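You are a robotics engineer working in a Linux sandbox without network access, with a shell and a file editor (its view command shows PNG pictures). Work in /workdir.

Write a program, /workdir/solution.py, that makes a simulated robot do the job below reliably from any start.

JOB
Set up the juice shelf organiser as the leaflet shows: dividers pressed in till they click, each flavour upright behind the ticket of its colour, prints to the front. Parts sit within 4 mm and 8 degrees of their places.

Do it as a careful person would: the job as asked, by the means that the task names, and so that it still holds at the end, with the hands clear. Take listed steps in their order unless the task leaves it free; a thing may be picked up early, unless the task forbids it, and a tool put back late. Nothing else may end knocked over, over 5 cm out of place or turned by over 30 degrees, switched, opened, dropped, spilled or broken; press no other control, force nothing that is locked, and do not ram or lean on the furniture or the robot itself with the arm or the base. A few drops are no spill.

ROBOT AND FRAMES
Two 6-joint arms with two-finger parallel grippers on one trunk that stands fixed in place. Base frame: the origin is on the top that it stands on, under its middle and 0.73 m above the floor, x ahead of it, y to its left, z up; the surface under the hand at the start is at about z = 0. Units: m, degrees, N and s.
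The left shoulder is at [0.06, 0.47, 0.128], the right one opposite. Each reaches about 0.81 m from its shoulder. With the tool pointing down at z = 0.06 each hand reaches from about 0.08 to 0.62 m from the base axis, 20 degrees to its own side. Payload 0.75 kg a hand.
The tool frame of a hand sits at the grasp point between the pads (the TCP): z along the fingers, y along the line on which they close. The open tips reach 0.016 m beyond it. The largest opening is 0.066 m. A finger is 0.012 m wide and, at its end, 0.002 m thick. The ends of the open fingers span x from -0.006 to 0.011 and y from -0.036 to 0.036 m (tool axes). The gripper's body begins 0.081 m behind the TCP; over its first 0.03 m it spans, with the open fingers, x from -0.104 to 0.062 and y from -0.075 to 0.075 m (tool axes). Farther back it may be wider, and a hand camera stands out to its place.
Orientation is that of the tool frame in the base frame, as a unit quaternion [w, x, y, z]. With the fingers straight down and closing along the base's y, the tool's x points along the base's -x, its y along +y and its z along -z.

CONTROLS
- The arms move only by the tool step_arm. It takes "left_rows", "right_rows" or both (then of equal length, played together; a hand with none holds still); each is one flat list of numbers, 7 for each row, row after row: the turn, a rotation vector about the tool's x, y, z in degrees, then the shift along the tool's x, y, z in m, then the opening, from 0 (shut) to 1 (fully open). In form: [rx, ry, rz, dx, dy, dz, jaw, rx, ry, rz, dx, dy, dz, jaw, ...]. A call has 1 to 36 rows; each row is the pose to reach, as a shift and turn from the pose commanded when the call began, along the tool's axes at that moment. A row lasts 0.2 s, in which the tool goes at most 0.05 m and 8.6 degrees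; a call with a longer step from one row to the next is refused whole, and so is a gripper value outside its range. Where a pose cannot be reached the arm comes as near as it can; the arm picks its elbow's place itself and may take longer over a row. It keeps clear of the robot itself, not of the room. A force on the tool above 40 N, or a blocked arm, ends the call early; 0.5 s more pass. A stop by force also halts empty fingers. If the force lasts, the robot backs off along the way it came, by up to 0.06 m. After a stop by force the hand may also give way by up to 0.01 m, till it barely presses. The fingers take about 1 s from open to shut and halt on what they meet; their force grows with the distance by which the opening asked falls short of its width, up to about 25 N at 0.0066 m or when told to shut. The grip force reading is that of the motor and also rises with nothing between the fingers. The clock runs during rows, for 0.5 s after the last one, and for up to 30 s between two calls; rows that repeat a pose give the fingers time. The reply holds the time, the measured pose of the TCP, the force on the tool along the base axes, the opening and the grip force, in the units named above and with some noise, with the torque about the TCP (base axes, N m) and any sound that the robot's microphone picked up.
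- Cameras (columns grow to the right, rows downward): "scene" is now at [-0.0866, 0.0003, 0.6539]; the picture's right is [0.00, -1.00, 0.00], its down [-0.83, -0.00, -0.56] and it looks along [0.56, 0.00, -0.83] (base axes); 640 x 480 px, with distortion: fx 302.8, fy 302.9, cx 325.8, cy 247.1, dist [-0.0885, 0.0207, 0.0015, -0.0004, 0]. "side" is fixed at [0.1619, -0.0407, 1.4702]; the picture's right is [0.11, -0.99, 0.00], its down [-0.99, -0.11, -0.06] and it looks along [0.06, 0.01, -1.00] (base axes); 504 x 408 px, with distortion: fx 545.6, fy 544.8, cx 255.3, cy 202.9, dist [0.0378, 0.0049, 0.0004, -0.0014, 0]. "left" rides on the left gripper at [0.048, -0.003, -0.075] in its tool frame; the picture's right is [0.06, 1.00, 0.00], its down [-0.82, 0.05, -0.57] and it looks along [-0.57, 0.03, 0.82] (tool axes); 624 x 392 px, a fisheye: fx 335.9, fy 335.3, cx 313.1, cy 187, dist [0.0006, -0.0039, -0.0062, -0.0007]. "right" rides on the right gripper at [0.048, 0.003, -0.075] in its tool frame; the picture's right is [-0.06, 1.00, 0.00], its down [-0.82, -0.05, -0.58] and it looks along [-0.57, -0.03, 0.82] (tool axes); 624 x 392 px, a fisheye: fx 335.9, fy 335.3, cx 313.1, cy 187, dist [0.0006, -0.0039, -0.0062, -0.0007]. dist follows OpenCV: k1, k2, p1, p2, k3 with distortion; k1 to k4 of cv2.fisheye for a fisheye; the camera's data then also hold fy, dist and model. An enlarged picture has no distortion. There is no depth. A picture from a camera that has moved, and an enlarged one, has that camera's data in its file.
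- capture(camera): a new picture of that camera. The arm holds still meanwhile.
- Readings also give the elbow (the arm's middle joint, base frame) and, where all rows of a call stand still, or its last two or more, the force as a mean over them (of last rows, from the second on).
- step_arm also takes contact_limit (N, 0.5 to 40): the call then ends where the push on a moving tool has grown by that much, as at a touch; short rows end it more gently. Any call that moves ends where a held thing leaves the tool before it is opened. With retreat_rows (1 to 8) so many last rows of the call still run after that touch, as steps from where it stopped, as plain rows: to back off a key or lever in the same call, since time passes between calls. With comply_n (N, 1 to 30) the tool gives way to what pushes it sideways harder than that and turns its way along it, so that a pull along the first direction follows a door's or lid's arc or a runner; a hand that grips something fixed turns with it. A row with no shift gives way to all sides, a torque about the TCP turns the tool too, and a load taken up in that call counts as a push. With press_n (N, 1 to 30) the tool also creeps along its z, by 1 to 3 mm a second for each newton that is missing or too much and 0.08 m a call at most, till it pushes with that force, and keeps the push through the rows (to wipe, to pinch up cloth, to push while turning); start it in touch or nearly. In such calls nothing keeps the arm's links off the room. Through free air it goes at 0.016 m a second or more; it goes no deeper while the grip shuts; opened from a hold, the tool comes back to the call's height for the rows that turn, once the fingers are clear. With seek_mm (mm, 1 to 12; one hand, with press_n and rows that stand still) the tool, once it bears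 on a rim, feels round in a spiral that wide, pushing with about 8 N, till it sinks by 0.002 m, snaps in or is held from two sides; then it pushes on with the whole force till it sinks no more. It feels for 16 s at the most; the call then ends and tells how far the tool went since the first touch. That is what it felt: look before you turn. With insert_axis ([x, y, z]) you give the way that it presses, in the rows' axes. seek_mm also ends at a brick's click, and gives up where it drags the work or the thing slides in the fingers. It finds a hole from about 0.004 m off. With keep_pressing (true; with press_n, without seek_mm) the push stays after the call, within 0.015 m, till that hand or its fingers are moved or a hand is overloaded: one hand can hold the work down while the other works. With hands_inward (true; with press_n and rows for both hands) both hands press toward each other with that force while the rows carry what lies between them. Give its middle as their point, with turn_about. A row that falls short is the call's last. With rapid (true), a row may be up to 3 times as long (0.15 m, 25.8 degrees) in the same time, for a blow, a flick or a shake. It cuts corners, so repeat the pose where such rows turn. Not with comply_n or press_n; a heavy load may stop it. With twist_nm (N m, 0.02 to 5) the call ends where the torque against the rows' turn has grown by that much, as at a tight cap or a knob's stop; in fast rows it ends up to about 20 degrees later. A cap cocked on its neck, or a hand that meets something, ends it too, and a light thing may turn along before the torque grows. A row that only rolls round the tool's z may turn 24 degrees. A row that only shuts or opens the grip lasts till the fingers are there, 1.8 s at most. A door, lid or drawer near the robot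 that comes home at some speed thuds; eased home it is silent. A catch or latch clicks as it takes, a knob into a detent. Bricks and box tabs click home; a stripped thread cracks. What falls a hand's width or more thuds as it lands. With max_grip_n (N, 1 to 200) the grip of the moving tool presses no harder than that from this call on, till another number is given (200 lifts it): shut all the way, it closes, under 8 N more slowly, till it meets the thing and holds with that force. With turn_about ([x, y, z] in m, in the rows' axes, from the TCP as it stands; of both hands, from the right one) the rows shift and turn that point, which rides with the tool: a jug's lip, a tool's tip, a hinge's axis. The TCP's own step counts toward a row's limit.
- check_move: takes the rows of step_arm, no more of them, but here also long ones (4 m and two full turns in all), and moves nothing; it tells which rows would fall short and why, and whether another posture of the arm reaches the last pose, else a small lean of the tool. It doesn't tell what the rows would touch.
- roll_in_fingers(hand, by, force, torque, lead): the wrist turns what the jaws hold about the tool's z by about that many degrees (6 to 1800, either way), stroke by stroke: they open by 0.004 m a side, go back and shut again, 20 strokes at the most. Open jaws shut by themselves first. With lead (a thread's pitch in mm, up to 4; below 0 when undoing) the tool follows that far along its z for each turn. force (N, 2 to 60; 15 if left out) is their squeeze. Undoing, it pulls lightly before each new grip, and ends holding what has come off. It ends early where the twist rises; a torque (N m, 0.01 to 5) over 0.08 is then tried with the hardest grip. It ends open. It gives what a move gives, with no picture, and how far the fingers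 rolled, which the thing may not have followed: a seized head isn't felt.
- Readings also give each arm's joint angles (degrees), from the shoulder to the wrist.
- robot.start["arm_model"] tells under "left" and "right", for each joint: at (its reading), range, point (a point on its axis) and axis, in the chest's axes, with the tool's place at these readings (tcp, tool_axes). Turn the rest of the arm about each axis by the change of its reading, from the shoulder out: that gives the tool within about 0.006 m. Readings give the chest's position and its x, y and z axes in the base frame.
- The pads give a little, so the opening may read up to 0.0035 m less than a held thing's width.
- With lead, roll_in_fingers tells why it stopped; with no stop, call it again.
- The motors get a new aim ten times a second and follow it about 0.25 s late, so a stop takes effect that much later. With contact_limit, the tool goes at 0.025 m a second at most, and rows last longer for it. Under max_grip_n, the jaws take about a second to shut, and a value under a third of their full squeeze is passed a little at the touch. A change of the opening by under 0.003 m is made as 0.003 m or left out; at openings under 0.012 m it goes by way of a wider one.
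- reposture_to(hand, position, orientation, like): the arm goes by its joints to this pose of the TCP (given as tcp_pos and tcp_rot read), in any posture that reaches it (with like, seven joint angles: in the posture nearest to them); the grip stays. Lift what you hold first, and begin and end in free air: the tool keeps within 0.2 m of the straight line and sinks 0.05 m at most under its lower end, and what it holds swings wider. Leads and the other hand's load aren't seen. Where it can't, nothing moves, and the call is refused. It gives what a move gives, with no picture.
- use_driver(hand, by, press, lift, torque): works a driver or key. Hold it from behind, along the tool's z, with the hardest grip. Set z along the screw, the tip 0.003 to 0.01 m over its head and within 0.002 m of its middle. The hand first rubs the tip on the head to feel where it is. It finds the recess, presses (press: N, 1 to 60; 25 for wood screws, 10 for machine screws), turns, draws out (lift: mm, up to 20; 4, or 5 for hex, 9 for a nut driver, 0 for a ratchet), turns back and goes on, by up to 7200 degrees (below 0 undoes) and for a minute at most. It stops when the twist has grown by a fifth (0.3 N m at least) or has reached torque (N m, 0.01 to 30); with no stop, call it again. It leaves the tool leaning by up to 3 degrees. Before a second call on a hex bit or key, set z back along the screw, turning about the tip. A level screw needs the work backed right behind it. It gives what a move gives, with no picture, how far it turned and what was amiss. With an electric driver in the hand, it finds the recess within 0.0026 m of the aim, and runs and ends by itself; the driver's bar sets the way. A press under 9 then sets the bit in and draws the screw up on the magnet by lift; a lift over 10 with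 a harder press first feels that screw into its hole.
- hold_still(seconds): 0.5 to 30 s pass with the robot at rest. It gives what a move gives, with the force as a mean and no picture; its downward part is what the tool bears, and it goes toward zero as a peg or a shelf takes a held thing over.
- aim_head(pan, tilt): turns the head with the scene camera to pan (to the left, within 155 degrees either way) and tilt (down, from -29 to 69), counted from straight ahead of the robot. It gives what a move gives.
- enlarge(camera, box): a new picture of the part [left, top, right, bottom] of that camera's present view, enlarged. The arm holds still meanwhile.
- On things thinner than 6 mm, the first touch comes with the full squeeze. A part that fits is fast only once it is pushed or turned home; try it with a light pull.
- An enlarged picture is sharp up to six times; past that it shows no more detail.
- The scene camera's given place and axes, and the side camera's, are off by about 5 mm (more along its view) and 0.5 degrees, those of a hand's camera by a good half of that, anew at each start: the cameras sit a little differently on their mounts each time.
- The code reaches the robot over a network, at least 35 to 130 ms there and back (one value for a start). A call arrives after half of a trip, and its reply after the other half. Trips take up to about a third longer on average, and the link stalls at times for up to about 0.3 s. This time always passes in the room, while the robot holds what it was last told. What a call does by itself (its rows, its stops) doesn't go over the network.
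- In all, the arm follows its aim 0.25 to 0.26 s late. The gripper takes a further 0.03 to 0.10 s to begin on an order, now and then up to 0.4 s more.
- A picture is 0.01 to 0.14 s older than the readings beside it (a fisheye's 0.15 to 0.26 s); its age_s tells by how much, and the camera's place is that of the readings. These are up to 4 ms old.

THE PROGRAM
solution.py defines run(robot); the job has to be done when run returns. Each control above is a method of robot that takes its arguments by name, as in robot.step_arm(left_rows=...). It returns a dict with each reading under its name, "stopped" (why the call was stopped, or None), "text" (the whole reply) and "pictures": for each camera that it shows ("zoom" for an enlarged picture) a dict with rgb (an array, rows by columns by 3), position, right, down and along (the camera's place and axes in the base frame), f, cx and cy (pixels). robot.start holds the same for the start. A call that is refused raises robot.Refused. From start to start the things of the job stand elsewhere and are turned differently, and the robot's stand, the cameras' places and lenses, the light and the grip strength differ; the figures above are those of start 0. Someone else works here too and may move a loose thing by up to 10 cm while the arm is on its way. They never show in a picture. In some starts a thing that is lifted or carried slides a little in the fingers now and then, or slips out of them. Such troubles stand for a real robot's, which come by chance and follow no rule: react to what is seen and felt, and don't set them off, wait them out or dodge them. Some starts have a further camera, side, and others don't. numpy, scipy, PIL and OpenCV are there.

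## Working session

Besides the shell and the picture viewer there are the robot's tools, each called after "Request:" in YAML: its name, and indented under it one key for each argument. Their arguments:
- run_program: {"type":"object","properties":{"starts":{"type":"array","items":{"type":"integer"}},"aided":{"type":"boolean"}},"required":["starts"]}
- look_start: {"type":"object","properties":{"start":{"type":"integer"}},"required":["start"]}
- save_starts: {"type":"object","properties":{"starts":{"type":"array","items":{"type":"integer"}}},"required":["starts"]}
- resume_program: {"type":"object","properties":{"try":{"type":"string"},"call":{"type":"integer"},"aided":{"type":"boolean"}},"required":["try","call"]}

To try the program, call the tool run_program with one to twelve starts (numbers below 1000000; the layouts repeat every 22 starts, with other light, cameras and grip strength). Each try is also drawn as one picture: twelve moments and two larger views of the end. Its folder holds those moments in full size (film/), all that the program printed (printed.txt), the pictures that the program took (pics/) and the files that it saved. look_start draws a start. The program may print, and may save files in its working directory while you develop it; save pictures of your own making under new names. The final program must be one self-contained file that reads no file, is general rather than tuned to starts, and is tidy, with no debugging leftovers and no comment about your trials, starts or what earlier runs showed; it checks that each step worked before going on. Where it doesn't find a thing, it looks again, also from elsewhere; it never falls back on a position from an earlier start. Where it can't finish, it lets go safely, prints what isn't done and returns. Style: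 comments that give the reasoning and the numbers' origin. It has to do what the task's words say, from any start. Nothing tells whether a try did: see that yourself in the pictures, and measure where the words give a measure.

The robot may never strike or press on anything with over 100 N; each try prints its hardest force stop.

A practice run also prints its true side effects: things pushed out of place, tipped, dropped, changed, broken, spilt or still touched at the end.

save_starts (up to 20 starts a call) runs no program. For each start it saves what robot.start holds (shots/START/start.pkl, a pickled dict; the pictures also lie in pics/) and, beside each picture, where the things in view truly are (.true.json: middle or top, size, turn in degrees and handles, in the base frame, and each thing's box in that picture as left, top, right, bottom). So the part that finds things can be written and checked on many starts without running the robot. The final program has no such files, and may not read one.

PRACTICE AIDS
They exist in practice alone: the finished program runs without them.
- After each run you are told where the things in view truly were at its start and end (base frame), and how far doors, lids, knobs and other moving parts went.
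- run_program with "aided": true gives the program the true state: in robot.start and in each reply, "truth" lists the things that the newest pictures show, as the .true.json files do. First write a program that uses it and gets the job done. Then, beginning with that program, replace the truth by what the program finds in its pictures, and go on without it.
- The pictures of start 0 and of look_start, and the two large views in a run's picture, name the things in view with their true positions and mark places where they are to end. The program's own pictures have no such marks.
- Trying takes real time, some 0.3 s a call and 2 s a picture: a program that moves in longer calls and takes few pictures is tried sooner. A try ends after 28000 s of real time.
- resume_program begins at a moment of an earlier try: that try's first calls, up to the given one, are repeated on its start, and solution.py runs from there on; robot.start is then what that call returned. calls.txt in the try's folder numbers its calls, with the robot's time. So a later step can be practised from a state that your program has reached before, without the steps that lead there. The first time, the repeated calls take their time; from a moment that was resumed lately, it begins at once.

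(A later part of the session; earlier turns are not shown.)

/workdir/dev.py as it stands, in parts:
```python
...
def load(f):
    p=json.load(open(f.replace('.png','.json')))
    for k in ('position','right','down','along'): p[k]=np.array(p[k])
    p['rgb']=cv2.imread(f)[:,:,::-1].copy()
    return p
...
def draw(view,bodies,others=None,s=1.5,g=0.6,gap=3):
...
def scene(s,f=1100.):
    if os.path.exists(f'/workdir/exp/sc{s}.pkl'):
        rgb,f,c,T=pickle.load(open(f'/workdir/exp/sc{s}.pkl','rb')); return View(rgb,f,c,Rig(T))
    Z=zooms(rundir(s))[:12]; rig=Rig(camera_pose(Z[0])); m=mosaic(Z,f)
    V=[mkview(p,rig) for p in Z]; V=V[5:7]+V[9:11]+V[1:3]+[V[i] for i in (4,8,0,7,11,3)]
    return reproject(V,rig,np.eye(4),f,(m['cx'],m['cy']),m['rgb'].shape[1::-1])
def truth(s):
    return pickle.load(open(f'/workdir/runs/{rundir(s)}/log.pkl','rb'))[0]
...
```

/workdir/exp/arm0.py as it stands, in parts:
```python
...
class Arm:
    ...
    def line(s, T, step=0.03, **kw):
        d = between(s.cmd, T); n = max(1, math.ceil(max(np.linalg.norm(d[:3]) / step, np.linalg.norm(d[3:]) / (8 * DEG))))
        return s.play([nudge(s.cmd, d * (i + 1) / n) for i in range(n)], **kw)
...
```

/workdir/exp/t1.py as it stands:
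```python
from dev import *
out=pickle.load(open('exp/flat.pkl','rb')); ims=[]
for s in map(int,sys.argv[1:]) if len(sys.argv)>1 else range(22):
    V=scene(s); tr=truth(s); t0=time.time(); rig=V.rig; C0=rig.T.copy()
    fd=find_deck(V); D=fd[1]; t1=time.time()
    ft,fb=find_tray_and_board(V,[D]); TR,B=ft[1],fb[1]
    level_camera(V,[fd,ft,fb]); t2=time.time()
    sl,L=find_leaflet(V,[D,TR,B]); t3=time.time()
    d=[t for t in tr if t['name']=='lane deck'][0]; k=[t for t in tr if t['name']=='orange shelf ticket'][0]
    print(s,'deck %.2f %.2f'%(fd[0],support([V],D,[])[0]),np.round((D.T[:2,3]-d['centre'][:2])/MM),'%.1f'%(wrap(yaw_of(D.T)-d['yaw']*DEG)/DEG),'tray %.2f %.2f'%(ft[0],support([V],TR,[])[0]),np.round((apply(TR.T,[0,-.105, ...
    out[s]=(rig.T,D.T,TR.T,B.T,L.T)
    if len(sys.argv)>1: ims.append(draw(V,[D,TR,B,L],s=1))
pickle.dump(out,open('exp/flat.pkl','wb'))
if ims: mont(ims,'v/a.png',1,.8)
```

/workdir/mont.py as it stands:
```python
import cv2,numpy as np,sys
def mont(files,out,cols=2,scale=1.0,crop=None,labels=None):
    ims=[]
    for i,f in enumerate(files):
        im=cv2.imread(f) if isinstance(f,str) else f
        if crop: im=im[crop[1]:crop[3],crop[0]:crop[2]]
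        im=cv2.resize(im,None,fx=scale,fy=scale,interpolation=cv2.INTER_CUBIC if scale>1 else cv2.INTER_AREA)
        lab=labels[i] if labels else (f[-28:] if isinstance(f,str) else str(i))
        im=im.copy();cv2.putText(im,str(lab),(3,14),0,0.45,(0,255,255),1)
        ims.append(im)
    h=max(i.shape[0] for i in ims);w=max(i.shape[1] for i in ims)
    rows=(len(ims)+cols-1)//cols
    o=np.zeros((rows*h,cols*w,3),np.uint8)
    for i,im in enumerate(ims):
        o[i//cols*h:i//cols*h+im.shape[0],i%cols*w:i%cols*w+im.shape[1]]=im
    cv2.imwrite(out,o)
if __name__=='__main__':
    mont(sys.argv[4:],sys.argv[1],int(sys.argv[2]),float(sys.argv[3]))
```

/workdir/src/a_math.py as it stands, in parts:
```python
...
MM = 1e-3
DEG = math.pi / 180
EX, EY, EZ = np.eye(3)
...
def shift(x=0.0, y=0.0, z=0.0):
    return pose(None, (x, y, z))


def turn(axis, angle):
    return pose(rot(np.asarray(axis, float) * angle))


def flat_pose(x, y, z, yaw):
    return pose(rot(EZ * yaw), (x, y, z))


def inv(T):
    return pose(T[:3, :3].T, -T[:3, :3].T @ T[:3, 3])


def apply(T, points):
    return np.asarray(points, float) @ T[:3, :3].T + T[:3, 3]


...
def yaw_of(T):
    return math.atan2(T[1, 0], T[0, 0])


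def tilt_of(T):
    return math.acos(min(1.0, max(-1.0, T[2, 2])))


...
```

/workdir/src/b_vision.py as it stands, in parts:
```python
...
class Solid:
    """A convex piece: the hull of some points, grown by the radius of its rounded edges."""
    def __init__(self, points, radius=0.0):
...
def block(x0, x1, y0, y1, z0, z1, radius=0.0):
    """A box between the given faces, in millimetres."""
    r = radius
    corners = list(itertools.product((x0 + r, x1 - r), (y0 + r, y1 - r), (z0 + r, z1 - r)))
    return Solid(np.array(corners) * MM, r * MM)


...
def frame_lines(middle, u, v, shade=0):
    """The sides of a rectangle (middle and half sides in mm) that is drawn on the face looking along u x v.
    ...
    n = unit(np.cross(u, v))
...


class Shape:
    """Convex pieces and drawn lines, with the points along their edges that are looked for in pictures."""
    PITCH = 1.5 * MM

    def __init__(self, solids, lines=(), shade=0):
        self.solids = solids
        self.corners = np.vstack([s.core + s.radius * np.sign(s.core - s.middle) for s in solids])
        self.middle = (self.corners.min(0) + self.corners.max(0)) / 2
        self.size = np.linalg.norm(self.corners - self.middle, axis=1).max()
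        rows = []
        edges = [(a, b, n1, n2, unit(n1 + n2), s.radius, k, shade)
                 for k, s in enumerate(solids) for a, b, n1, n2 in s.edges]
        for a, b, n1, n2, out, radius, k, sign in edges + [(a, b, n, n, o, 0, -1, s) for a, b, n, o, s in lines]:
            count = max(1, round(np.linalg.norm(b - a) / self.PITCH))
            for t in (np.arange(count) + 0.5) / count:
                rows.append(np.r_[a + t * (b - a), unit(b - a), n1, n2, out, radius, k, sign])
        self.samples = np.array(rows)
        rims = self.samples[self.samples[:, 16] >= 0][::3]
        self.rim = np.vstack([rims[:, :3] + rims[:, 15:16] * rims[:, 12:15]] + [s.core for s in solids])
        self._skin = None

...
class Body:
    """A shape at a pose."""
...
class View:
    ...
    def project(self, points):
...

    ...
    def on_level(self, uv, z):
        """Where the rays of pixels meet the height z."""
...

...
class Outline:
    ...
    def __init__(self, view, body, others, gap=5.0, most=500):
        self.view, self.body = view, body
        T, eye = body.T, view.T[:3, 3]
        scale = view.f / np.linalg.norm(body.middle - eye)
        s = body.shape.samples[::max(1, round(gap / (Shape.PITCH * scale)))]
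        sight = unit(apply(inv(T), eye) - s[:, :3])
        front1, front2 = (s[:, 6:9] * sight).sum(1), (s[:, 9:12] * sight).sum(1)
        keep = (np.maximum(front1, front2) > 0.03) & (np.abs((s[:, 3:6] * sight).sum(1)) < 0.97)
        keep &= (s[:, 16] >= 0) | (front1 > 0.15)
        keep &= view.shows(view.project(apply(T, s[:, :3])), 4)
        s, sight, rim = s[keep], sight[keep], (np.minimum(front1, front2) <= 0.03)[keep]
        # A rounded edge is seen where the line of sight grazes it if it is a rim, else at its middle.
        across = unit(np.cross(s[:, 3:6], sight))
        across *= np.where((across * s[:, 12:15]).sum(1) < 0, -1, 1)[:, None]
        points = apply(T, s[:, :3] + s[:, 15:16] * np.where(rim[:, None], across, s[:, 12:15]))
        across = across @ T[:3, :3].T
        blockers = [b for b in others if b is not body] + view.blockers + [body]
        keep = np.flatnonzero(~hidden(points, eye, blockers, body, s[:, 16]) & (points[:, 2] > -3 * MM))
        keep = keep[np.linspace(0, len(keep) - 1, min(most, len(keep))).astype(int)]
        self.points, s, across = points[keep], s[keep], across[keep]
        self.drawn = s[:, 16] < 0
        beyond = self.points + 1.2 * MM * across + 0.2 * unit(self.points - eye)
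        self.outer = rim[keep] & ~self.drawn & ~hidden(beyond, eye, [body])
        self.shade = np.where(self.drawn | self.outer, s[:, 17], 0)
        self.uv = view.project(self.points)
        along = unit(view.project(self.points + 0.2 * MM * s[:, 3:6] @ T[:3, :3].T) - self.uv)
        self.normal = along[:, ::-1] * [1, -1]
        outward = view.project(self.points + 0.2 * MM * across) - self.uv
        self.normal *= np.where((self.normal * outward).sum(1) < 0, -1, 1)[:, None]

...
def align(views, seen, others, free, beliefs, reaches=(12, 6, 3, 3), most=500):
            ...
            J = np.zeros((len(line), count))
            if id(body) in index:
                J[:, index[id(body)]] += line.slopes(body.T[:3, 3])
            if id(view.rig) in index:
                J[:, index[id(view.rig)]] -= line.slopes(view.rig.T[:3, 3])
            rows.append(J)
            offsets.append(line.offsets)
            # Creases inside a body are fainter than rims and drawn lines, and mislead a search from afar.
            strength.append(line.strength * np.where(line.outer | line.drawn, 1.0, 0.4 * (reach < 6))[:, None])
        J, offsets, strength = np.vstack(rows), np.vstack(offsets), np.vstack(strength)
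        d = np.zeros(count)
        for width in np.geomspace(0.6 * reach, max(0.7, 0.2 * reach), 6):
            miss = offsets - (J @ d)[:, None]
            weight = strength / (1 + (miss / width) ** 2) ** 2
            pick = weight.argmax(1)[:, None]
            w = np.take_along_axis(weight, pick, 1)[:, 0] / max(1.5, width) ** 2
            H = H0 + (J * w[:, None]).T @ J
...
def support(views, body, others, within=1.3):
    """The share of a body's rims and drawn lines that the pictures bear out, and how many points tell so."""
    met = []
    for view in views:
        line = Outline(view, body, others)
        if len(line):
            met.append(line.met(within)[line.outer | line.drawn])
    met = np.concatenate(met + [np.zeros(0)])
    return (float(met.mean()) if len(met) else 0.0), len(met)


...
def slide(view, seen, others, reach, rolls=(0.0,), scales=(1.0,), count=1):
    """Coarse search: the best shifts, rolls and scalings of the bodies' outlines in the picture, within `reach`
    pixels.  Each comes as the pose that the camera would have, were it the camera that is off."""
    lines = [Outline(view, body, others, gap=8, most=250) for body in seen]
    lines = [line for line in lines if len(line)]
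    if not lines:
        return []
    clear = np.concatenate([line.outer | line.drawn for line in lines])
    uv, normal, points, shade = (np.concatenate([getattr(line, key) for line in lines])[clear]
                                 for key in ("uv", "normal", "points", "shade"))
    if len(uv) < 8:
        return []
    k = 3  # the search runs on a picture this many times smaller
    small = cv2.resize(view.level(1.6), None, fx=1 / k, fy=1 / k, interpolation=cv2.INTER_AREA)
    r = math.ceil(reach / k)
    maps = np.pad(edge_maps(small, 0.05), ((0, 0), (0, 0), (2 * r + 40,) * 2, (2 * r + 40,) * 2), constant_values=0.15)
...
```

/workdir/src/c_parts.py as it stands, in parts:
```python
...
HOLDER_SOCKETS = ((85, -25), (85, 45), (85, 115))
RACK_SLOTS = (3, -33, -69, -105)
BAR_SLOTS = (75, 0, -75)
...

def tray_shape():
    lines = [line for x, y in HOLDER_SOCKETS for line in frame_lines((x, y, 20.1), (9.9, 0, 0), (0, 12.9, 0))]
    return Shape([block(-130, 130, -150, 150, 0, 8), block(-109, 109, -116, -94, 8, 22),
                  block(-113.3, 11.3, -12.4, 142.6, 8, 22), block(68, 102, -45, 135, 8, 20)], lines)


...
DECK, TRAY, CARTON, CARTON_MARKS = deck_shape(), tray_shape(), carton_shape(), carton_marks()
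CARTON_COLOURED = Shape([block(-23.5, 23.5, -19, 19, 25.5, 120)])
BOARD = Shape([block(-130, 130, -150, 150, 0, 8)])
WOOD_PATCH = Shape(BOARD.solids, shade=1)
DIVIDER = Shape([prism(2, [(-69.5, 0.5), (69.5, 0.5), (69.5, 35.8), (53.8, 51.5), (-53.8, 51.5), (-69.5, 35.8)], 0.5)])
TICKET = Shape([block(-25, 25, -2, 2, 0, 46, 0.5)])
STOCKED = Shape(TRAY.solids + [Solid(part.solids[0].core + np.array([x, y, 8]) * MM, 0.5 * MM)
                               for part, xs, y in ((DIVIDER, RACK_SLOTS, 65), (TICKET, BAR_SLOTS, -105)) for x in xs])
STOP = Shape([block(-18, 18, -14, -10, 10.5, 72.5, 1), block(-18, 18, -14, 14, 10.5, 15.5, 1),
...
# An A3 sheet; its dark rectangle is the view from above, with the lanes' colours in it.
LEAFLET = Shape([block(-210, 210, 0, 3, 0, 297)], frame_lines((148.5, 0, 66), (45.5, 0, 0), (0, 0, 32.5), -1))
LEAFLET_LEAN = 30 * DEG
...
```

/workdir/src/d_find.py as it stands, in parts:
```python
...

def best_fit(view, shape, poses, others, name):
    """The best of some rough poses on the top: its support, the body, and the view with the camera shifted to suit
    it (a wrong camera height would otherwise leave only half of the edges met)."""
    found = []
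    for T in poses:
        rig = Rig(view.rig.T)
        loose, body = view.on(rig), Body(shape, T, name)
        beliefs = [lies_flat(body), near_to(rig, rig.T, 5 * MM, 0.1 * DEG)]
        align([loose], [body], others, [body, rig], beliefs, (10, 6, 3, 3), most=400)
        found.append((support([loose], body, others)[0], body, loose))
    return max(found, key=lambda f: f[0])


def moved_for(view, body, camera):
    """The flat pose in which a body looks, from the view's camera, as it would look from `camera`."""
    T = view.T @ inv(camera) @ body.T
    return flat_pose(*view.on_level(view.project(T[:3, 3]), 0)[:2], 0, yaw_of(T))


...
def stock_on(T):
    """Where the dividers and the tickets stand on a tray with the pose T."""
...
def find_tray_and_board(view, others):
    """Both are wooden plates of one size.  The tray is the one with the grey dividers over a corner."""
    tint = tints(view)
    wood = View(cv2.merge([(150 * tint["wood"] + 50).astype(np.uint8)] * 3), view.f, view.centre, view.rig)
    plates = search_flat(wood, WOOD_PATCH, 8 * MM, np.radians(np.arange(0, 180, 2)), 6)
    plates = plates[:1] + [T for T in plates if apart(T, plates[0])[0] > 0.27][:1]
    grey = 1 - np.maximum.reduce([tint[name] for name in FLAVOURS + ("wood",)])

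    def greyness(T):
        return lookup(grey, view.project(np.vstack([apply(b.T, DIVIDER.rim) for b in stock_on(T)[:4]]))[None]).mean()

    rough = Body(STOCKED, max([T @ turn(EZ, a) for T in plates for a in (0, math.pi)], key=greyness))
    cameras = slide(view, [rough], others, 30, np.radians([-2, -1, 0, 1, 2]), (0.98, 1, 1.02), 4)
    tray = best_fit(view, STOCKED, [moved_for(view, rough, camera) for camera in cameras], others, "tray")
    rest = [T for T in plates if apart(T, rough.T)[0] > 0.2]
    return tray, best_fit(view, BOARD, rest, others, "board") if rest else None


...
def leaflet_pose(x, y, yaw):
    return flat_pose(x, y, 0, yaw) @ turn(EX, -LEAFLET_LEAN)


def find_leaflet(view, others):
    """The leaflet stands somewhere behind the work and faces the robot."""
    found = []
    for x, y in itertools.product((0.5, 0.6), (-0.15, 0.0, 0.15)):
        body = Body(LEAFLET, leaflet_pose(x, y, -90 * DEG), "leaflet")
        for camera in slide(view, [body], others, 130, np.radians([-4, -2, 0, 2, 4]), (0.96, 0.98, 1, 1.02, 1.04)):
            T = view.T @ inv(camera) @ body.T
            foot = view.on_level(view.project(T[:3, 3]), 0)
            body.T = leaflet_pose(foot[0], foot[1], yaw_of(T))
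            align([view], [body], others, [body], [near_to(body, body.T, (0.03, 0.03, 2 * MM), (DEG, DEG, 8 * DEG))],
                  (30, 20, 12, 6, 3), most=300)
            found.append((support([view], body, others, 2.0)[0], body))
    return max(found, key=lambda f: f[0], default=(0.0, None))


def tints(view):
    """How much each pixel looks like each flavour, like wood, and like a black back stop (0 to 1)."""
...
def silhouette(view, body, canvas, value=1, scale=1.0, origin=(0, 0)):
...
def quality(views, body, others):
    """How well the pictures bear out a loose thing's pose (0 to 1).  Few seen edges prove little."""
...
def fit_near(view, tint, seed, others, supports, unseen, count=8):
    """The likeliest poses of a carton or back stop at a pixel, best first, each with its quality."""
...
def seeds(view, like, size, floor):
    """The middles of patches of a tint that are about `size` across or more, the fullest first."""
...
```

View /workdir/v/a.png

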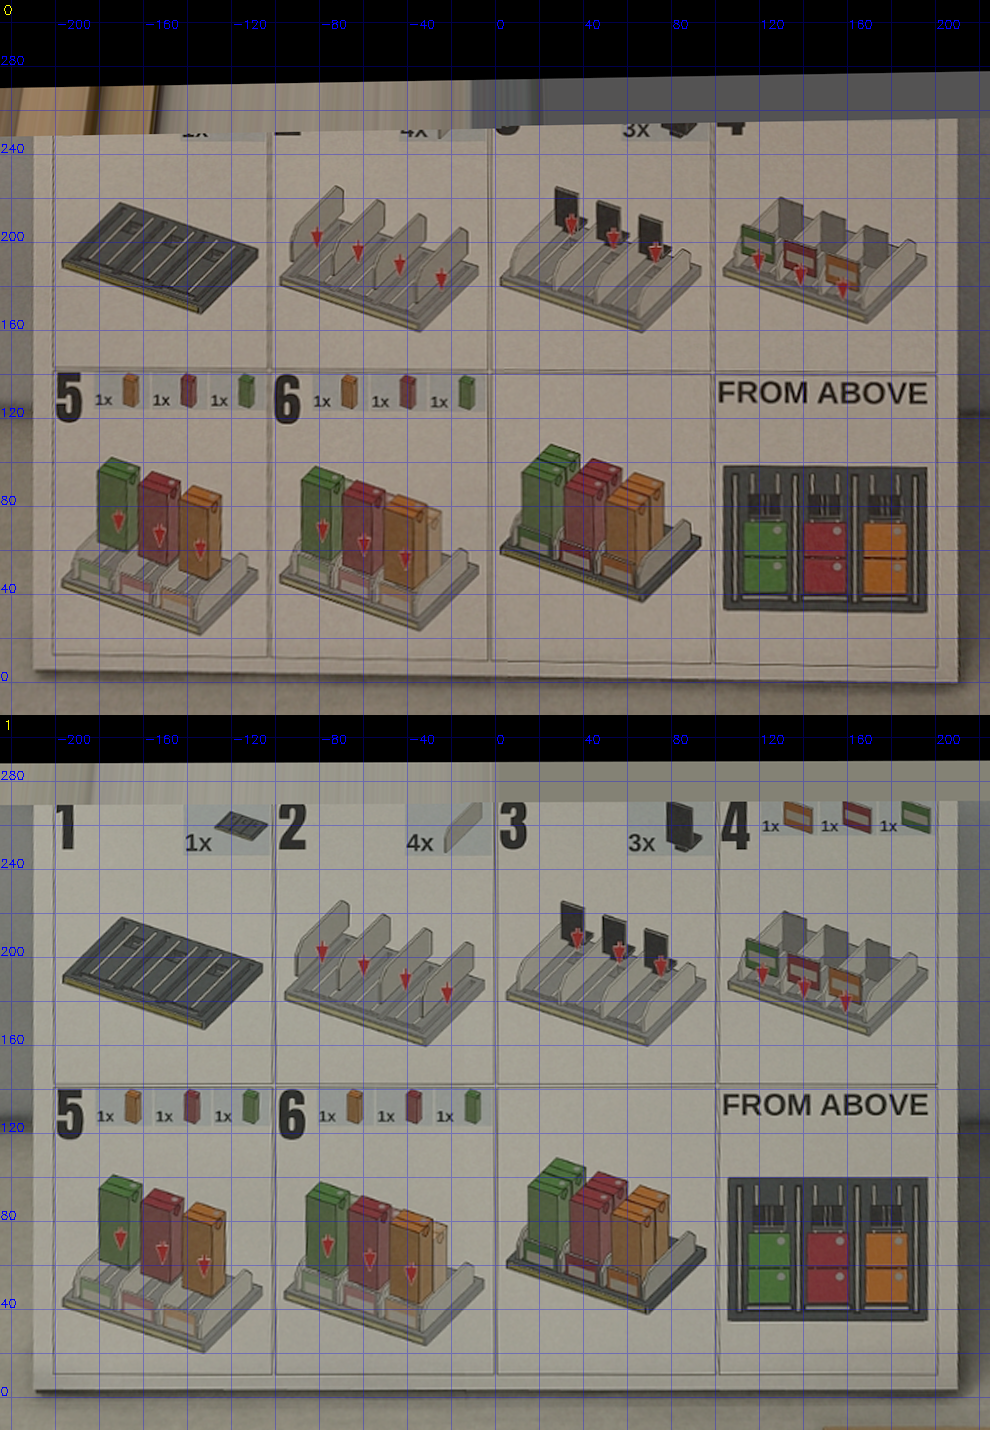

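```bash
cd /workdir && python3 - <<'E'
s=open('/workdir/src/c_parts.py').read()
s=s.replace('''LEAFLET = Shape([block(-210, 210, 0, 3, 0, 297)], frame_lines((148.5, 0, 66), (45.5, 0, 0), (0, 0, 32.5), -1))''',
'''LEAFLET = Shape([block(-210, 210, 0, 3, 0, 297)], frame_lines((150.5, 0, 65), (45.5, 0, 0), (0, 0, 32.5), -1) +
                [line for x in (-150, 50) for line in frame_lines((x, 0, 74), (50.3, 0, 0), (0, 0, 65.5))] +
                frame_lines((150, 0, 74), (50.3, 0, 0), (0, 0, 65.5))[::2])''')
s=s.replace('''def tray_shape():
    lines = [line for x, y in HOLDER_SOCKETS for line in frame_lines((x, y, 20.1), (9.9, 0, 0), (0, 12.9, 0))]
    return Shape([block(-130, 130, -150, 150, 0, 8), block(-109, 109, -116, -94, 8, 22),
                  block(-113.3, 11.3, -12.4, 142.6, 8, 22), block(68, 102, -45, 135, 8, 20)], lines)
''','''def tray_shape(stock=()):
    lines = [line for x, y in HOLDER_SOCKETS for line in frame_lines((x, y, 20.1), (9.9, 0, 0), (0, 12.9, 0), -1)]
    return Shape([block(-130, 130, -150, 150, 0, 8), block(-109, 109, -116, -94, 8, 22),
                  block(-113.3, 11.3, -12.4, 142.6, 8, 22), block(68, 102, -45, 135, 8, 20), *stock], lines)
''')
s=s.replace('''STOCKED = Shape(TRAY.solids + [Solid(part.solids[0].core + np.array([x, y, 8]) * MM, 0.5 * MM)
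                               for part, xs, y in ((DIVIDER, RACK_SLOTS, 65), (TICKET, BAR_SLOTS, -105)) for x in xs])''',
'''STOCKED = tray_shape([Solid(part.solids[0].core + np.array([x, y, 8]) * MM, 0.5 * MM)
                      for part, xs, y in ((DIVIDER, RACK_SLOTS, 65), (TICKET, BAR_SLOTS, -105)) for x in xs])''')
open('/workdir/src/c_parts.py','w').write(s)
s=open('/workdir/src/d_find.py').read()
s=s.replace('''def moved_for(''','''def jiggled(view, fit, others):
    """A flat thing has parallel edges 4 to 8 mm apart, so a fit may be one edge off: tries it again from around."""
    for _ in range(3):
        _, body, loose = fit
        steps = [flat_pose(x * MM, y * MM, 0, a * DEG) for x, y, a in
                 ((5, 0, 0), (-5, 0, 0), (0, 6, 0), (0, -6, 0), (0, 3, 1), (0, -3, 1), (0, 3, -1), (0, -3, -1))]
        T = moved_for(view, body, loose.T)
        better = best_fit(view, body.shape, [T @ step for step in steps], others, body.name, (4, 3, 3))
        if better[0] < fit[0] + 0.01:
            break
        fit = better
    return fit


def moved_for(''')
s=s.replace("def best_fit(view, shape, poses, others, name):","def best_fit(view, shape, poses, others, name, reaches=(10, 6, 3, 3)):").replace("beliefs, (10, 6, 3, 3), most=400)","beliefs, reaches, most=400)")
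s=s.replace('''    return tray, best_fit(view, BOARD, rest, others, "board") if rest else None''','''    board = jiggled(view, best_fit(view, BOARD, rest, others, "board"), others) if rest else None
    return jiggled(view, tray, others), board''')
s=s.replace("return flat_pose(x, y, 0, yaw) @ turn(EX, -LEAFLET_LEAN)","return flat_pose(x, y, 1.5 * MM, yaw) @ turn(EX, -LEAFLET_LEAN)").replace("(0.03, 0.03, 2 * MM), (DEG, DEG, 8 * DEG)","(0.03, 0.03, 0.5 * MM), (0.3 * DEG, 0.3 * DEG, 8 * DEG)")
s=s.replace("(0.96, 0.98, 1, 1.02, 1.04)):","(0.96, 0.98, 1, 1.02, 1.04), 2):").replace("            foot = view.on_level(view.project(T[:3, 3]), 0)\n            body.T = leaflet_pose(foot[0], foot[1], yaw_of(T))\n","            foot = view.on_level(view.project(T[:3, 3]), 0)\n            body = Body(LEAFLET, leaflet_pose(foot[0], foot[1], yaw_of(T)), \"leaflet\")\n")
s=s.replace('''        body = Body(LEAFLET, leaflet_pose(x, y, -90 * DEG), "leaflet")
        for camera in slide(view, [body], others''','''        rough = Body(LEAFLET, leaflet_pose(x, y, -90 * DEG))
        for camera in slide(view, [rough], others''').replace("            T = view.T @ inv(camera) @ body.T\n            foot","            T = view.T @ inv(camera) @ rough.T\n            foot").replace("(30, 20, 12, 6, 3), most=300","(20, 12, 6, 3, 3), most=400")
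open('/workdir/src/d_find.py','w').write(s)
E
./py exp/t1.py
```

```text
0 deck 0.95 0.95 [-8.  2.] 0.4 tray 0.66 0.63 [-8.  1.] board 0.77 0.76 [-3.5  0.1 -0. ] leaf 0.86 [531.  51.   2.] -89 0.4 1.3 1.1
1 deck 0.92 0.88 [13.  2.] -0.5 tray 0.79 0.63 [16.  4.] board 0.85 0.83 [-8.5 -0.2 -0.6] leaf 0.76 [564.  44.   2.] -90 0.3 1.2 0.7
2 deck 0.97 0.97 [ 4. -1.] 0.2 tray 0.77 0.65 [ 1. -2.] board 0.44 0.60 [14.2 -0.1 -0.4] leaf 0.88 [547.  41.   2.] -89 0.4 1.2 1.0
3 deck 0.95 0.94 [-1. -1.] 0.2 tray 0.80 0.75 [-1. -1.] board 0.80 0.76 [-2.7 -0.3  0.2] leaf 0.85 [536.  -9.   2.] -92 0.3 1.2 1.1
4 deck 0.95 0.96 [-3. -3.] 0.1 tray 0.65 0.64 [-1. -2.] board 0.79 0.74 [ 0.6  0.4 -0.3] leaf 0.81 [490. -34.   2.] -92 0.3 1.2 1.0
5 deck 0.97 0.98 [ 5. -3.] -0.2 tray 0.70 0.68 [ 7. -1.] board 0.82 0.87 [ 7.  -0.4  0.1] leaf 0.86 [548. -63.   2.] -91 0.3 1.3 1.0
6 deck 0.94 0.94 [-3.  5.] 0.6 tray 0.78 0.64 [-4.  5.] board 0.82 0.65 [2.9 0.1 0.5] leaf 0.82 [546.  66.   2.] -87 0.3 1.0 0.8
7 deck 0.86 0.88 [-3. -3.] -0.0 tray 0.76 0.70 [-2. -2.] board 0.80 0.60 [-0.5 -0.2  0.5] leaf 0.85 [547.  33.   3.] -91 0.3 1.0 0.8
8 deck 0.97 0.94 [11. -0.] -0.3 tray 0.75 0.68 [17.  3.] board 0.75 0.70 [-4.2  0.7 -0.2] leaf 0.66 [557.  59.   2.] -89 0.3 0.9 0.8
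9 deck 0.93 0.97 [-1. -6.] 0.1 tray 0.66 0.66 [ 0. -5.] board 0.73 0.64 [0.2 0.6 0.7] leaf 0.89 [491. -23.   3.] -89 0.3 1.0 0.8
10 deck 0.80 0.80 [-12.   0.] 0.6 tray 0.81 0.66 [-8.  9.] board 0.92 0.69 [5.8 0.1 0.8] leaf 0.80 [538. -18.   3.] -90 0.3 1.1 0.9
11 deck 0.97 0.98 [-1. -4.] -0.6 tray 0.66 0.58 [ 1. -6.] board 0.76 0.73 [-2.2  0.  -0.2] leaf 0.83 [492. -16.   2.] -89 0.3 1.3 0.9
12 deck 0.94 0.95 [ 4. 12.] 0.5 tray 0.72 0.63 [-1. 11.] board 0.76 0.79 [ 8.5 -0.1  0.4] leaf 0.87 [547.  54.   2.] -88 0.3 1.3 0.8
13 deck 0.92 0.96 [9. 3.] 0.4 tray 0.72 0.70 [8. 3.] board 0.69 0.59 [ 7.2 -0.3  0.7] leaf 0.85 [544. 151.   2.] -92 0.3 1.1 1.0
14 deck 0.92 0.93 [ 5. -1.] 0.5 tray 0.72 0.63 [ 4. -1.] board 0.86 0.75 [7.  0.1 0.5] leaf 0.85 [552. -59.   2.] -90 0.3 1.0 0.8
15 deck 0.92 0.92 [ 2. -4.] -0.4 tray 0.75 0.61 [ 4. -4.] board 0.78 0.77 [ 4.7  0.1 -0.1] leaf 0.91 [548.  -5.   3.] -90 0.3 1.0 0.8
16 deck 0.96 0.95 [ 4. -0.] -0.7 tray 0.78 0.74 [11.  5.] board 0.76 0.75 [ 2.6  0.3 -0.1] leaf 0.67 [546.  40.   2.] -91 0.3 1.1 0.8
17 deck 0.95 0.95 [-3. -3.] -0.5 tray 0.71 0.64 [-2. -2.] board 0.80 0.80 [ 3.5  0.1 -0.2] leaf 0.86 [540. -35.   2.] -92 0.3 1.0 1.0
18 deck 0.95 0.96 [-1.  2.] -0.5 tray 0.70 0.66 [0. 3.] board 0.77 0.76 [ 5.6 -0.  -0.4] leaf 0.83 [546.  23.   2.] -89 0.3 1.2 0.9
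19 deck 0.98 0.98 [4. 3.] 0.7 tray 0.67 0.67 [2. 2.] board 0.64 0.69 [-1.  -0.4 -0.3] leaf 0.82 [547.  44.   2.] -90 0.3 1.0 0.8
20 deck 0.96 0.96 [-9. -1.] 0.2 tray 0.71 0.69 [-13.  -2.] board 0.73 0.75 [-1.4 -0.3  0.2] leaf 0.79 [494. -12.   2.] -89 0.3 1.2 1.0
21 deck 0.96 0.96 [ 4. -1.] -0.0 tray 0.81 0.67 [ 6. -1.] board 0.83 0.80 [-0.6  0.3 -0.1] leaf 0.85 [554.  48.   2.] -89 0.3 1.1 0.8
```

```bash
cd /workdir && python3 - <<'E'
s=open('/workdir/src/b_vision.py').read()
s=s.replace('''    """Convex pieces and drawn lines, with the points along their edges that are looked for in pictures."""''','''    """Convex pieces and drawn lines, with the points along their edges that are looked for in pictures.
    Shade is as for lines, but of the outline.  A crisp shape shows its creases as plainly as its outline."""''')
s=s.replace("def __init__(self, solids, lines=(), shade=0):\n        self.solids = solids","def __init__(self, solids, lines=(), shade=0, crisp=False):\n        self.solids, self.crisp = solids, crisp")
s=s.replace("        self.shade = np.where(self.drawn | self.outer, s[:, 17], 0)\n","        self.shade = np.where(self.drawn | self.outer, s[:, 17], 0)\n        self.plain = self.drawn | self.outer | body.shape.crisp\n")
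s=s.replace("np.where(line.outer | line.drawn, 1.0","np.where(line.plain, 1.0").replace("[line.outer | line.drawn])","[line.plain])").replace("[line.outer | line.drawn for line in lines]","[line.plain for line in lines]")
open('/workdir/src/b_vision.py','w').write(s)
s=open('/workdir/src/c_parts.py').read()
s=s.replace("*stock], lines)","*stock], lines, crisp=True)").replace("BOARD = Shape([block(-130, 130, -150, 150, 0, 8)])","BOARD = Shape([block(-130, 130, -150, 150, 0, 8)], crisp=True)")
open('/workdir/src/c_parts.py','w').write(s)
E
./py exp/t1.py
```

```text
0 deck 0.95 0.95 [-7.  1.] 0.5 tray 0.80 0.80 [-7.  1.] board 0.77 0.76 [-5.9  0.  -0.3] leaf 0.87 [533.  49.   2.] -89 0.4 1.2 1.1
1 deck 0.92 0.92 [1. 1.] -0.3 tray 0.81 0.83 [2. 2.] board 0.84 0.86 [ 0.9 -0.3  0.5] leaf 0.87 [544.  41.   2.] -90 0.3 1.0 0.8
2 deck 0.97 0.97 [ 4. -2.] 0.2 tray 0.80 0.82 [ 1. -2.] board 0.49 0.52 [13.9 -0.1 -0.4] leaf 0.88 [547.  40.   2.] -89 0.4 1.2 1.1
3 deck 0.95 0.94 [-0. -1.] 0.2 tray 0.84 0.84 [-0. -1.] board 0.78 0.78 [-3.6 -0.3  0.1] leaf 0.83 [537.  -7.   2.] -93 0.4 1.2 1.1
4 deck 0.95 0.96 [-2. -4.] 0.1 tray 0.81 0.82 [-0. -3.] board 0.73 0.76 [ 0.3  0.4 -0.3] leaf 0.81 [491. -35.   2.] -92 0.3 1.2 1.2
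5 deck 0.97 0.98 [ 6. -2.] -0.2 tray 0.83 0.84 [ 7. -1.] board 0.78 0.69 [ 6.1 -0.4 -0. ] leaf 0.86 [549. -63.   2.] -91 0.4 1.1 1.3
6 deck 0.94 0.95 [-2.  7.] 0.5 tray 0.79 0.81 [-3.  7.] board 0.78 0.80 [0.7 0.3 0.4] leaf 0.86 [542.  65.   2.] -86 0.3 0.9 0.9
7 deck 0.86 0.88 [-3. -3.] -0.0 tray 0.83 0.85 [-2. -2.] board 0.72 0.77 [-0.8 -0.2  0.5] leaf 0.85 [547.  33.   3.] -91 0.3 1.0 0.9
8 deck 0.97 0.97 [ 6. -6.] -0.3 tray 0.77 0.79 [ 7. -6.] board 0.77 0.79 [1.2 0.2 0.4] leaf 0.73 [546.  50.   2.] -88 0.3 1.0 0.8
9 deck 0.93 0.97 [-1. -6.] 0.1 tray 0.73 0.81 [ 0. -5.] board 0.66 0.70 [0.4 0.6 0.7] leaf 0.89 [491. -23.   3.] -89 0.4 0.9 0.8
10 deck 0.80 0.80 [-7.  1.] 0.5 tray 0.83 0.83 [-5.  5.] board 0.84 0.85 [-5.4  0.1  0. ] leaf 0.86 [545. -19.   2.] -89 0.3 1.0 1.0
11 deck 0.97 0.98 [-1. -3.] -0.6 tray 0.86 0.86 [ 1. -2.] board 0.74 0.73 [-2.   0.1 -0.1] leaf 0.85 [495. -14.   3.] -90 0.4 1.1 1.1
12 deck 0.94 0.95 [ 6. 11.] 0.5 tray 0.80 0.81 [ 0. 11.] board 0.74 0.76 [ 7.8 -0.2  0.3] leaf 0.82 [552.  55.   2.] -89 0.3 0.9 0.9
13 deck 0.92 0.96 [8. 3.] 0.4 tray 0.73 0.78 [8. 3.] board 0.60 0.63 [ 6.9 -0.2  0.7] leaf 0.86 [544. 152.   2.] -92 0.4 1.1 1.0
14 deck 0.92 0.93 [ 5. -1.] 0.5 tray 0.72 0.74 [ 4. -1.] board 0.77 0.78 [6.4 0.1 0.4] leaf 0.84 [553. -59.   2.] -90 0.3 1.0 0.8
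15 deck 0.92 0.92 [ 1. -6.] -0.3 tray 0.78 0.78 [ 3. -5.] board 0.78 0.81 [ 7.7 -0.1  0.1] leaf 0.89 [547.  -7.   3.] -90 0.3 1.1 0.9
16 deck 0.96 0.97 [ 1. -6.] -0.7 tray 0.82 0.83 [ 3. -5.] board 0.69 0.68 [ 3.8 -0.3  0.2] leaf 0.73 [547.  34.   2.] -90 0.4 0.9 0.8
17 deck 0.95 0.95 [-3. -3.] -0.4 tray 0.81 0.81 [-1. -2.] board 0.78 0.79 [ 3.   0.1 -0.2] leaf 0.85 [540. -35.   2.] -92 0.3 1.1 1.1
18 deck 0.95 0.96 [0. 2.] -0.5 tray 0.73 0.76 [1. 2.] board 0.78 0.79 [ 5.1 -0.1 -0.4] leaf 0.84 [547.  20.   2.] -87 0.3 1.1 1.0
19 deck 0.98 0.98 [4. 3.] 0.7 tray 0.80 0.82 [2. 2.] board 0.64 0.66 [-1.1 -0.4 -0.3] leaf 0.81 [547.  44.   2.] -90 0.3 1.1 0.9
20 deck 0.96 0.96 [-5.  0.] 0.1 tray 0.81 0.81 [-7.  0.] board 0.71 0.71 [-3.  -0.1 -0.2] leaf 0.84 [495. -11.   2.] -90 0.3 1.3 1.0
21 deck 0.96 0.96 [ 5. -1.] -0.0 tray 0.80 0.81 [ 6. -1.] board 0.78 0.77 [-1.1  0.3 -0.1] leaf 0.84 [555.  47.   2.] -89 0.4 1.0 0.9
```

```bash
cd /workdir && cat >> src/d_find.py <<'E'


def find_loose(view, wanted, others, supports):
    """Looks for cartons and back stops; `wanted` lists their tints.  The plainest is taken first, and what it covers
    no longer counts for or against the rest, so that half-hidden things are found too."""
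    wanted, found, tried = list(wanted), [], []
    unseen = np.zeros(view.rgb.shape[:2], np.float32)
    for body in view.blockers + [b for b in others if b.tint]:
        silhouette(view, body, unseen)
    while wanted:
        for tint in set(wanted):
            like = tints(view)[tint] * (1 - cv2.dilate(unseen, np.ones((7, 7))))
            for seed in seeds(view, like, *((0.03, 0.3) if tint == "stop" else (0.045, 0.2)))[:16]:
                if all(t != tint or np.linalg.norm(seed - s) > 0.012 * view.f for t, s, _ in tried):
                    tried.append((tint, seed, fit_near(view, tint, seed, others + found, supports, unseen)[0]))
        fits = [fit for tint, _, fit in tried if tint in wanted]
        if not fits or max(fit[0] for fit in fits) < 0.25:
            break
        body = max(fits, key=lambda fit: fit[0])[1]
        wanted.remove(body.tint)
        found.append(body)
        silhouette(view, body, unseen)
        middle = view.project(body.middle)
        tried = [t for t in tried if np.linalg.norm(t[1] - middle) > 0.16 * view.f]
    return found
E
cat > exp/t3.py <<'E'
from dev import *
F=pickle.load(open('exp/flat.pkl','rb')); ims=[]; res={}
def robot_bases(): return [Body(Shape([block(-102,102,-102,102,0,20),block(-75,75,-75,75,0,75),block(-50,50,-50,50,0,150),block(-200,0,-50,50,0,75)]),shift(.06,s*.47,0)) for s in (1,-1)]+[Body(Shape([block(-45,45,-45,45,0,30),block(-25,25,-25,25,0,400)]),np.eye(4))]
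for s in map(int,sys.argv[1:]) if len(sys.argv)>1 else range(22):
    V=scene(s); V.rig.T=F[s][0]; tr=truth(s); V.blockers=robot_bases()
    D,TR,B,L=(Body(sh,T) for sh,T in zip((DECK,TRAY,BOARD,LEAFLET),F[s][1:])); S=stock_on(TR.T)
    d=[t for t in tr if t['name']=='lane deck'][0]; W=flat_pose(*d['centre'][:2],0,d['yaw']*DEG)@inv(D.T)
    t0=time.time(); O=[D,TR,B,L]+S
    C=find_loose(V,FLAVOURS*2,O,[D,TR,B]); t1=time.time()
    P=find_loose(V,['stop']*3,O+C,[D,TR,B]+S); t2=time.time()
    txt=''
    for t in tr:
        if 'carton' in t['name'] or 'stop' in t['name']:
            k='stop' if 'stop' in t['name'] else t['name'].split()[0]
            c=[b for b in C+P if b.tint==k]
            if not c: txt+=f' {k[0]}:NONE'; continue
            b=min(c,key=lambda b:np.linalg.norm(apply(W,b.middle)-t['centre'])); e=np.linalg.norm(apply(W,b.middle)-t['centre'])/MM
            dt=tilt_of(b.T)/DEG-t['tilt']; bad=e>7 or abs(dt)>8
            txt+=f" {k[0]}:{quality([V],b,O+C+P):.2f}"+(f"[{e:.0f}mm {dt:.0f}d]" if bad else '')
    print(s,txt,'%.0f %.0f'%(t1-t0,t2-t1),flush=True); res[s]=[(b.tint,b.T) for b in C+P]
    if len(sys.argv)>1: ims.append(draw(V,C+P,O+C+P,s=1,gap=4)[250:1100])
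if ims: mont(ims,'v/a.png',1,.8)
else: pickle.dump(res,open('exp/loose.pkl','wb'))
E
./py exp/t3.py
```

```text
0  s:0.63 s:0.71 s:0.60 g:0.77 l:0.78 o:0.82[13mm 2d] g:0.84[13mm 2d] l:0.86[10mm 1d] o:0.77 2 5
1  s:0.72 s:0.59 s:0.46[9mm 2d] g:0.76 l:0.73 o:0.59 g:0.87[17mm 2d] l:0.80[13mm 1d] o:0.81 2 5
2  s:0.74[94mm 5d] s:0.74 s:0.74[139mm 5d] g:0.87 l:0.80 o:0.80 g:0.87[232mm 0d] l:0.80 o:0.83[12mm 1d] 2 5
3  s:0.78[195mm -90d] s:0.78 s:0.78[103mm 0d] g:0.79 l:0.79[352mm 1d] o:0.74 g:0.50 l:0.79 o:0.83[11mm 1d] 3 6
4  s:NONE s:NONE s:NONE g:0.71 l:0.79 o:0.74 g:0.76 l:0.81 o:0.71 2 1
5  s:NONE s:NONE s:NONE g:0.29[10mm 5d] l:0.79 o:0.90 g:0.70 l:0.79[435mm -93d] o:0.80 3 1
6  s:0.56 s:0.50[84mm 52d] s:0.50[25mm 31d] g:0.74 l:0.74 o:0.74 g:0.81 l:0.74[395mm -86d] o:0.85[11mm 2d] 2 6
7  s:0.61 s:0.67 s:0.71 g:0.77 l:0.73 o:0.73 g:0.41[13mm 1d] l:0.75 o:0.77 2 7
8  s:0.61[305mm 0d] s:0.61[191mm -33d] s:0.61 g:0.71 l:0.75 o:0.87[314mm -89d] g:0.79 l:0.78 o:0.87 2 4
9  s:0.66[20mm 89d] s:0.59[158mm -9d] s:0.59[16mm -18d] g:0.89 l:0.83 o:0.76 g:0.89[479mm -90d] l:0.51 o:0.80[22mm 3d] 1 5
10  s:0.62[19mm 100d] s:0.70 s:0.62[177mm -13d] g:0.61 l:0.83 o:0.56 g:0.77 l:0.79 o:0.80 2 6
11  s:0.77[101mm 1d] s:0.74 s:0.77 g:0.78 l:0.74 o:0.88 g:0.38[4mm 8d] l:0.80 o:0.79 2 6
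12  s:0.73 s:0.72 s:0.58[16mm 5d] g:0.64 l:0.84 o:0.84 g:0.86 l:0.77 o:0.71 2 6
13  s:0.72 s:0.72 s:0.72[133mm 0d] g:0.71 l:0.73 o:0.25 g:0.81[11mm 1d] l:0.77 o:0.91[10mm 1d] 2 6
14  s:0.46[27mm 43d] s:0.64 s:0.60 g:0.28[36mm 11d] l:0.75 o:0.77 g:0.74 l:0.79 o:0.84 2 6
15  s:0.65[13mm 6d] s:0.72 s:0.65[74mm -40d] g:0.78 l:0.87 o:0.74 g:0.76 l:0.90[11mm 2d] o:0.81 2 6
16  s:0.61[150mm 0d] s:0.61 s:0.74 g:0.73 l:0.83 o:0.75 g:0.73[518mm -89d] l:0.85[11mm 2d] o:0.91[11mm 2d] 2 6
17  s:0.73 s:0.72 s:0.73[77mm 2d] g:0.69 l:0.54 o:0.78[217mm 1d] g:0.80[11mm 1d] l:0.74 o:0.78 2 6
18  s:0.68[1073mm -49d] s:0.68[999mm 12d] s:0.68[1027mm 41d] g:0.71 l:0.78[11mm 0d] o:0.85 g:0.74 l:0.85 o:0.75 2 4
19  s:0.70 s:0.51[11mm 161d] s:0.51[47mm 156d] g:0.77 l:0.70 o:0.76 g:0.68 l:0.84[11mm 0d] o:0.49[36mm 2d] 2 5
20  s:0.69[12mm 19d] s:0.60[26mm 107d] s:0.57 g:0.80 l:0.83 o:0.87 g:0.79 l:0.77 o:0.70[12mm 1d] 2 5
21  s:0.56[53mm 43d] s:0.63[13mm 2d] s:0.70 g:0.74 l:0.77 o:0.77 g:0.48 l:0.79 o:0.74 2 5
```

```bash
cd /workdir && cat > exp/v5.py <<'E'
from dev import *
F=pickle.load(open('exp/flat.pkl','rb')); R=pickle.load(open('exp/loose.pkl','rb')); ims=[]
for s in map(int,sys.argv[1:]):
    V=scene(s); V.rig.T=F[s][0]; B=[Body(STOP if t=='stop' else CARTON,T) for t,T in R[s]]
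    im=draw(V,B,s=1,gap=4); t=tints(V)
    m=np.dstack([t['stop'],t['guava']+.6*t['orange']+t['stop'],t['litchi']+t['orange']+t['stop']]).clip(0,1)
    ims+= [im[150:1150],(m*255).astype(np.uint8)[150:1150]]
mont(ims,'v/a.png',2,.45)
E
./py exp/v5.py 2 4 8 18
```

```text
(no output)
```

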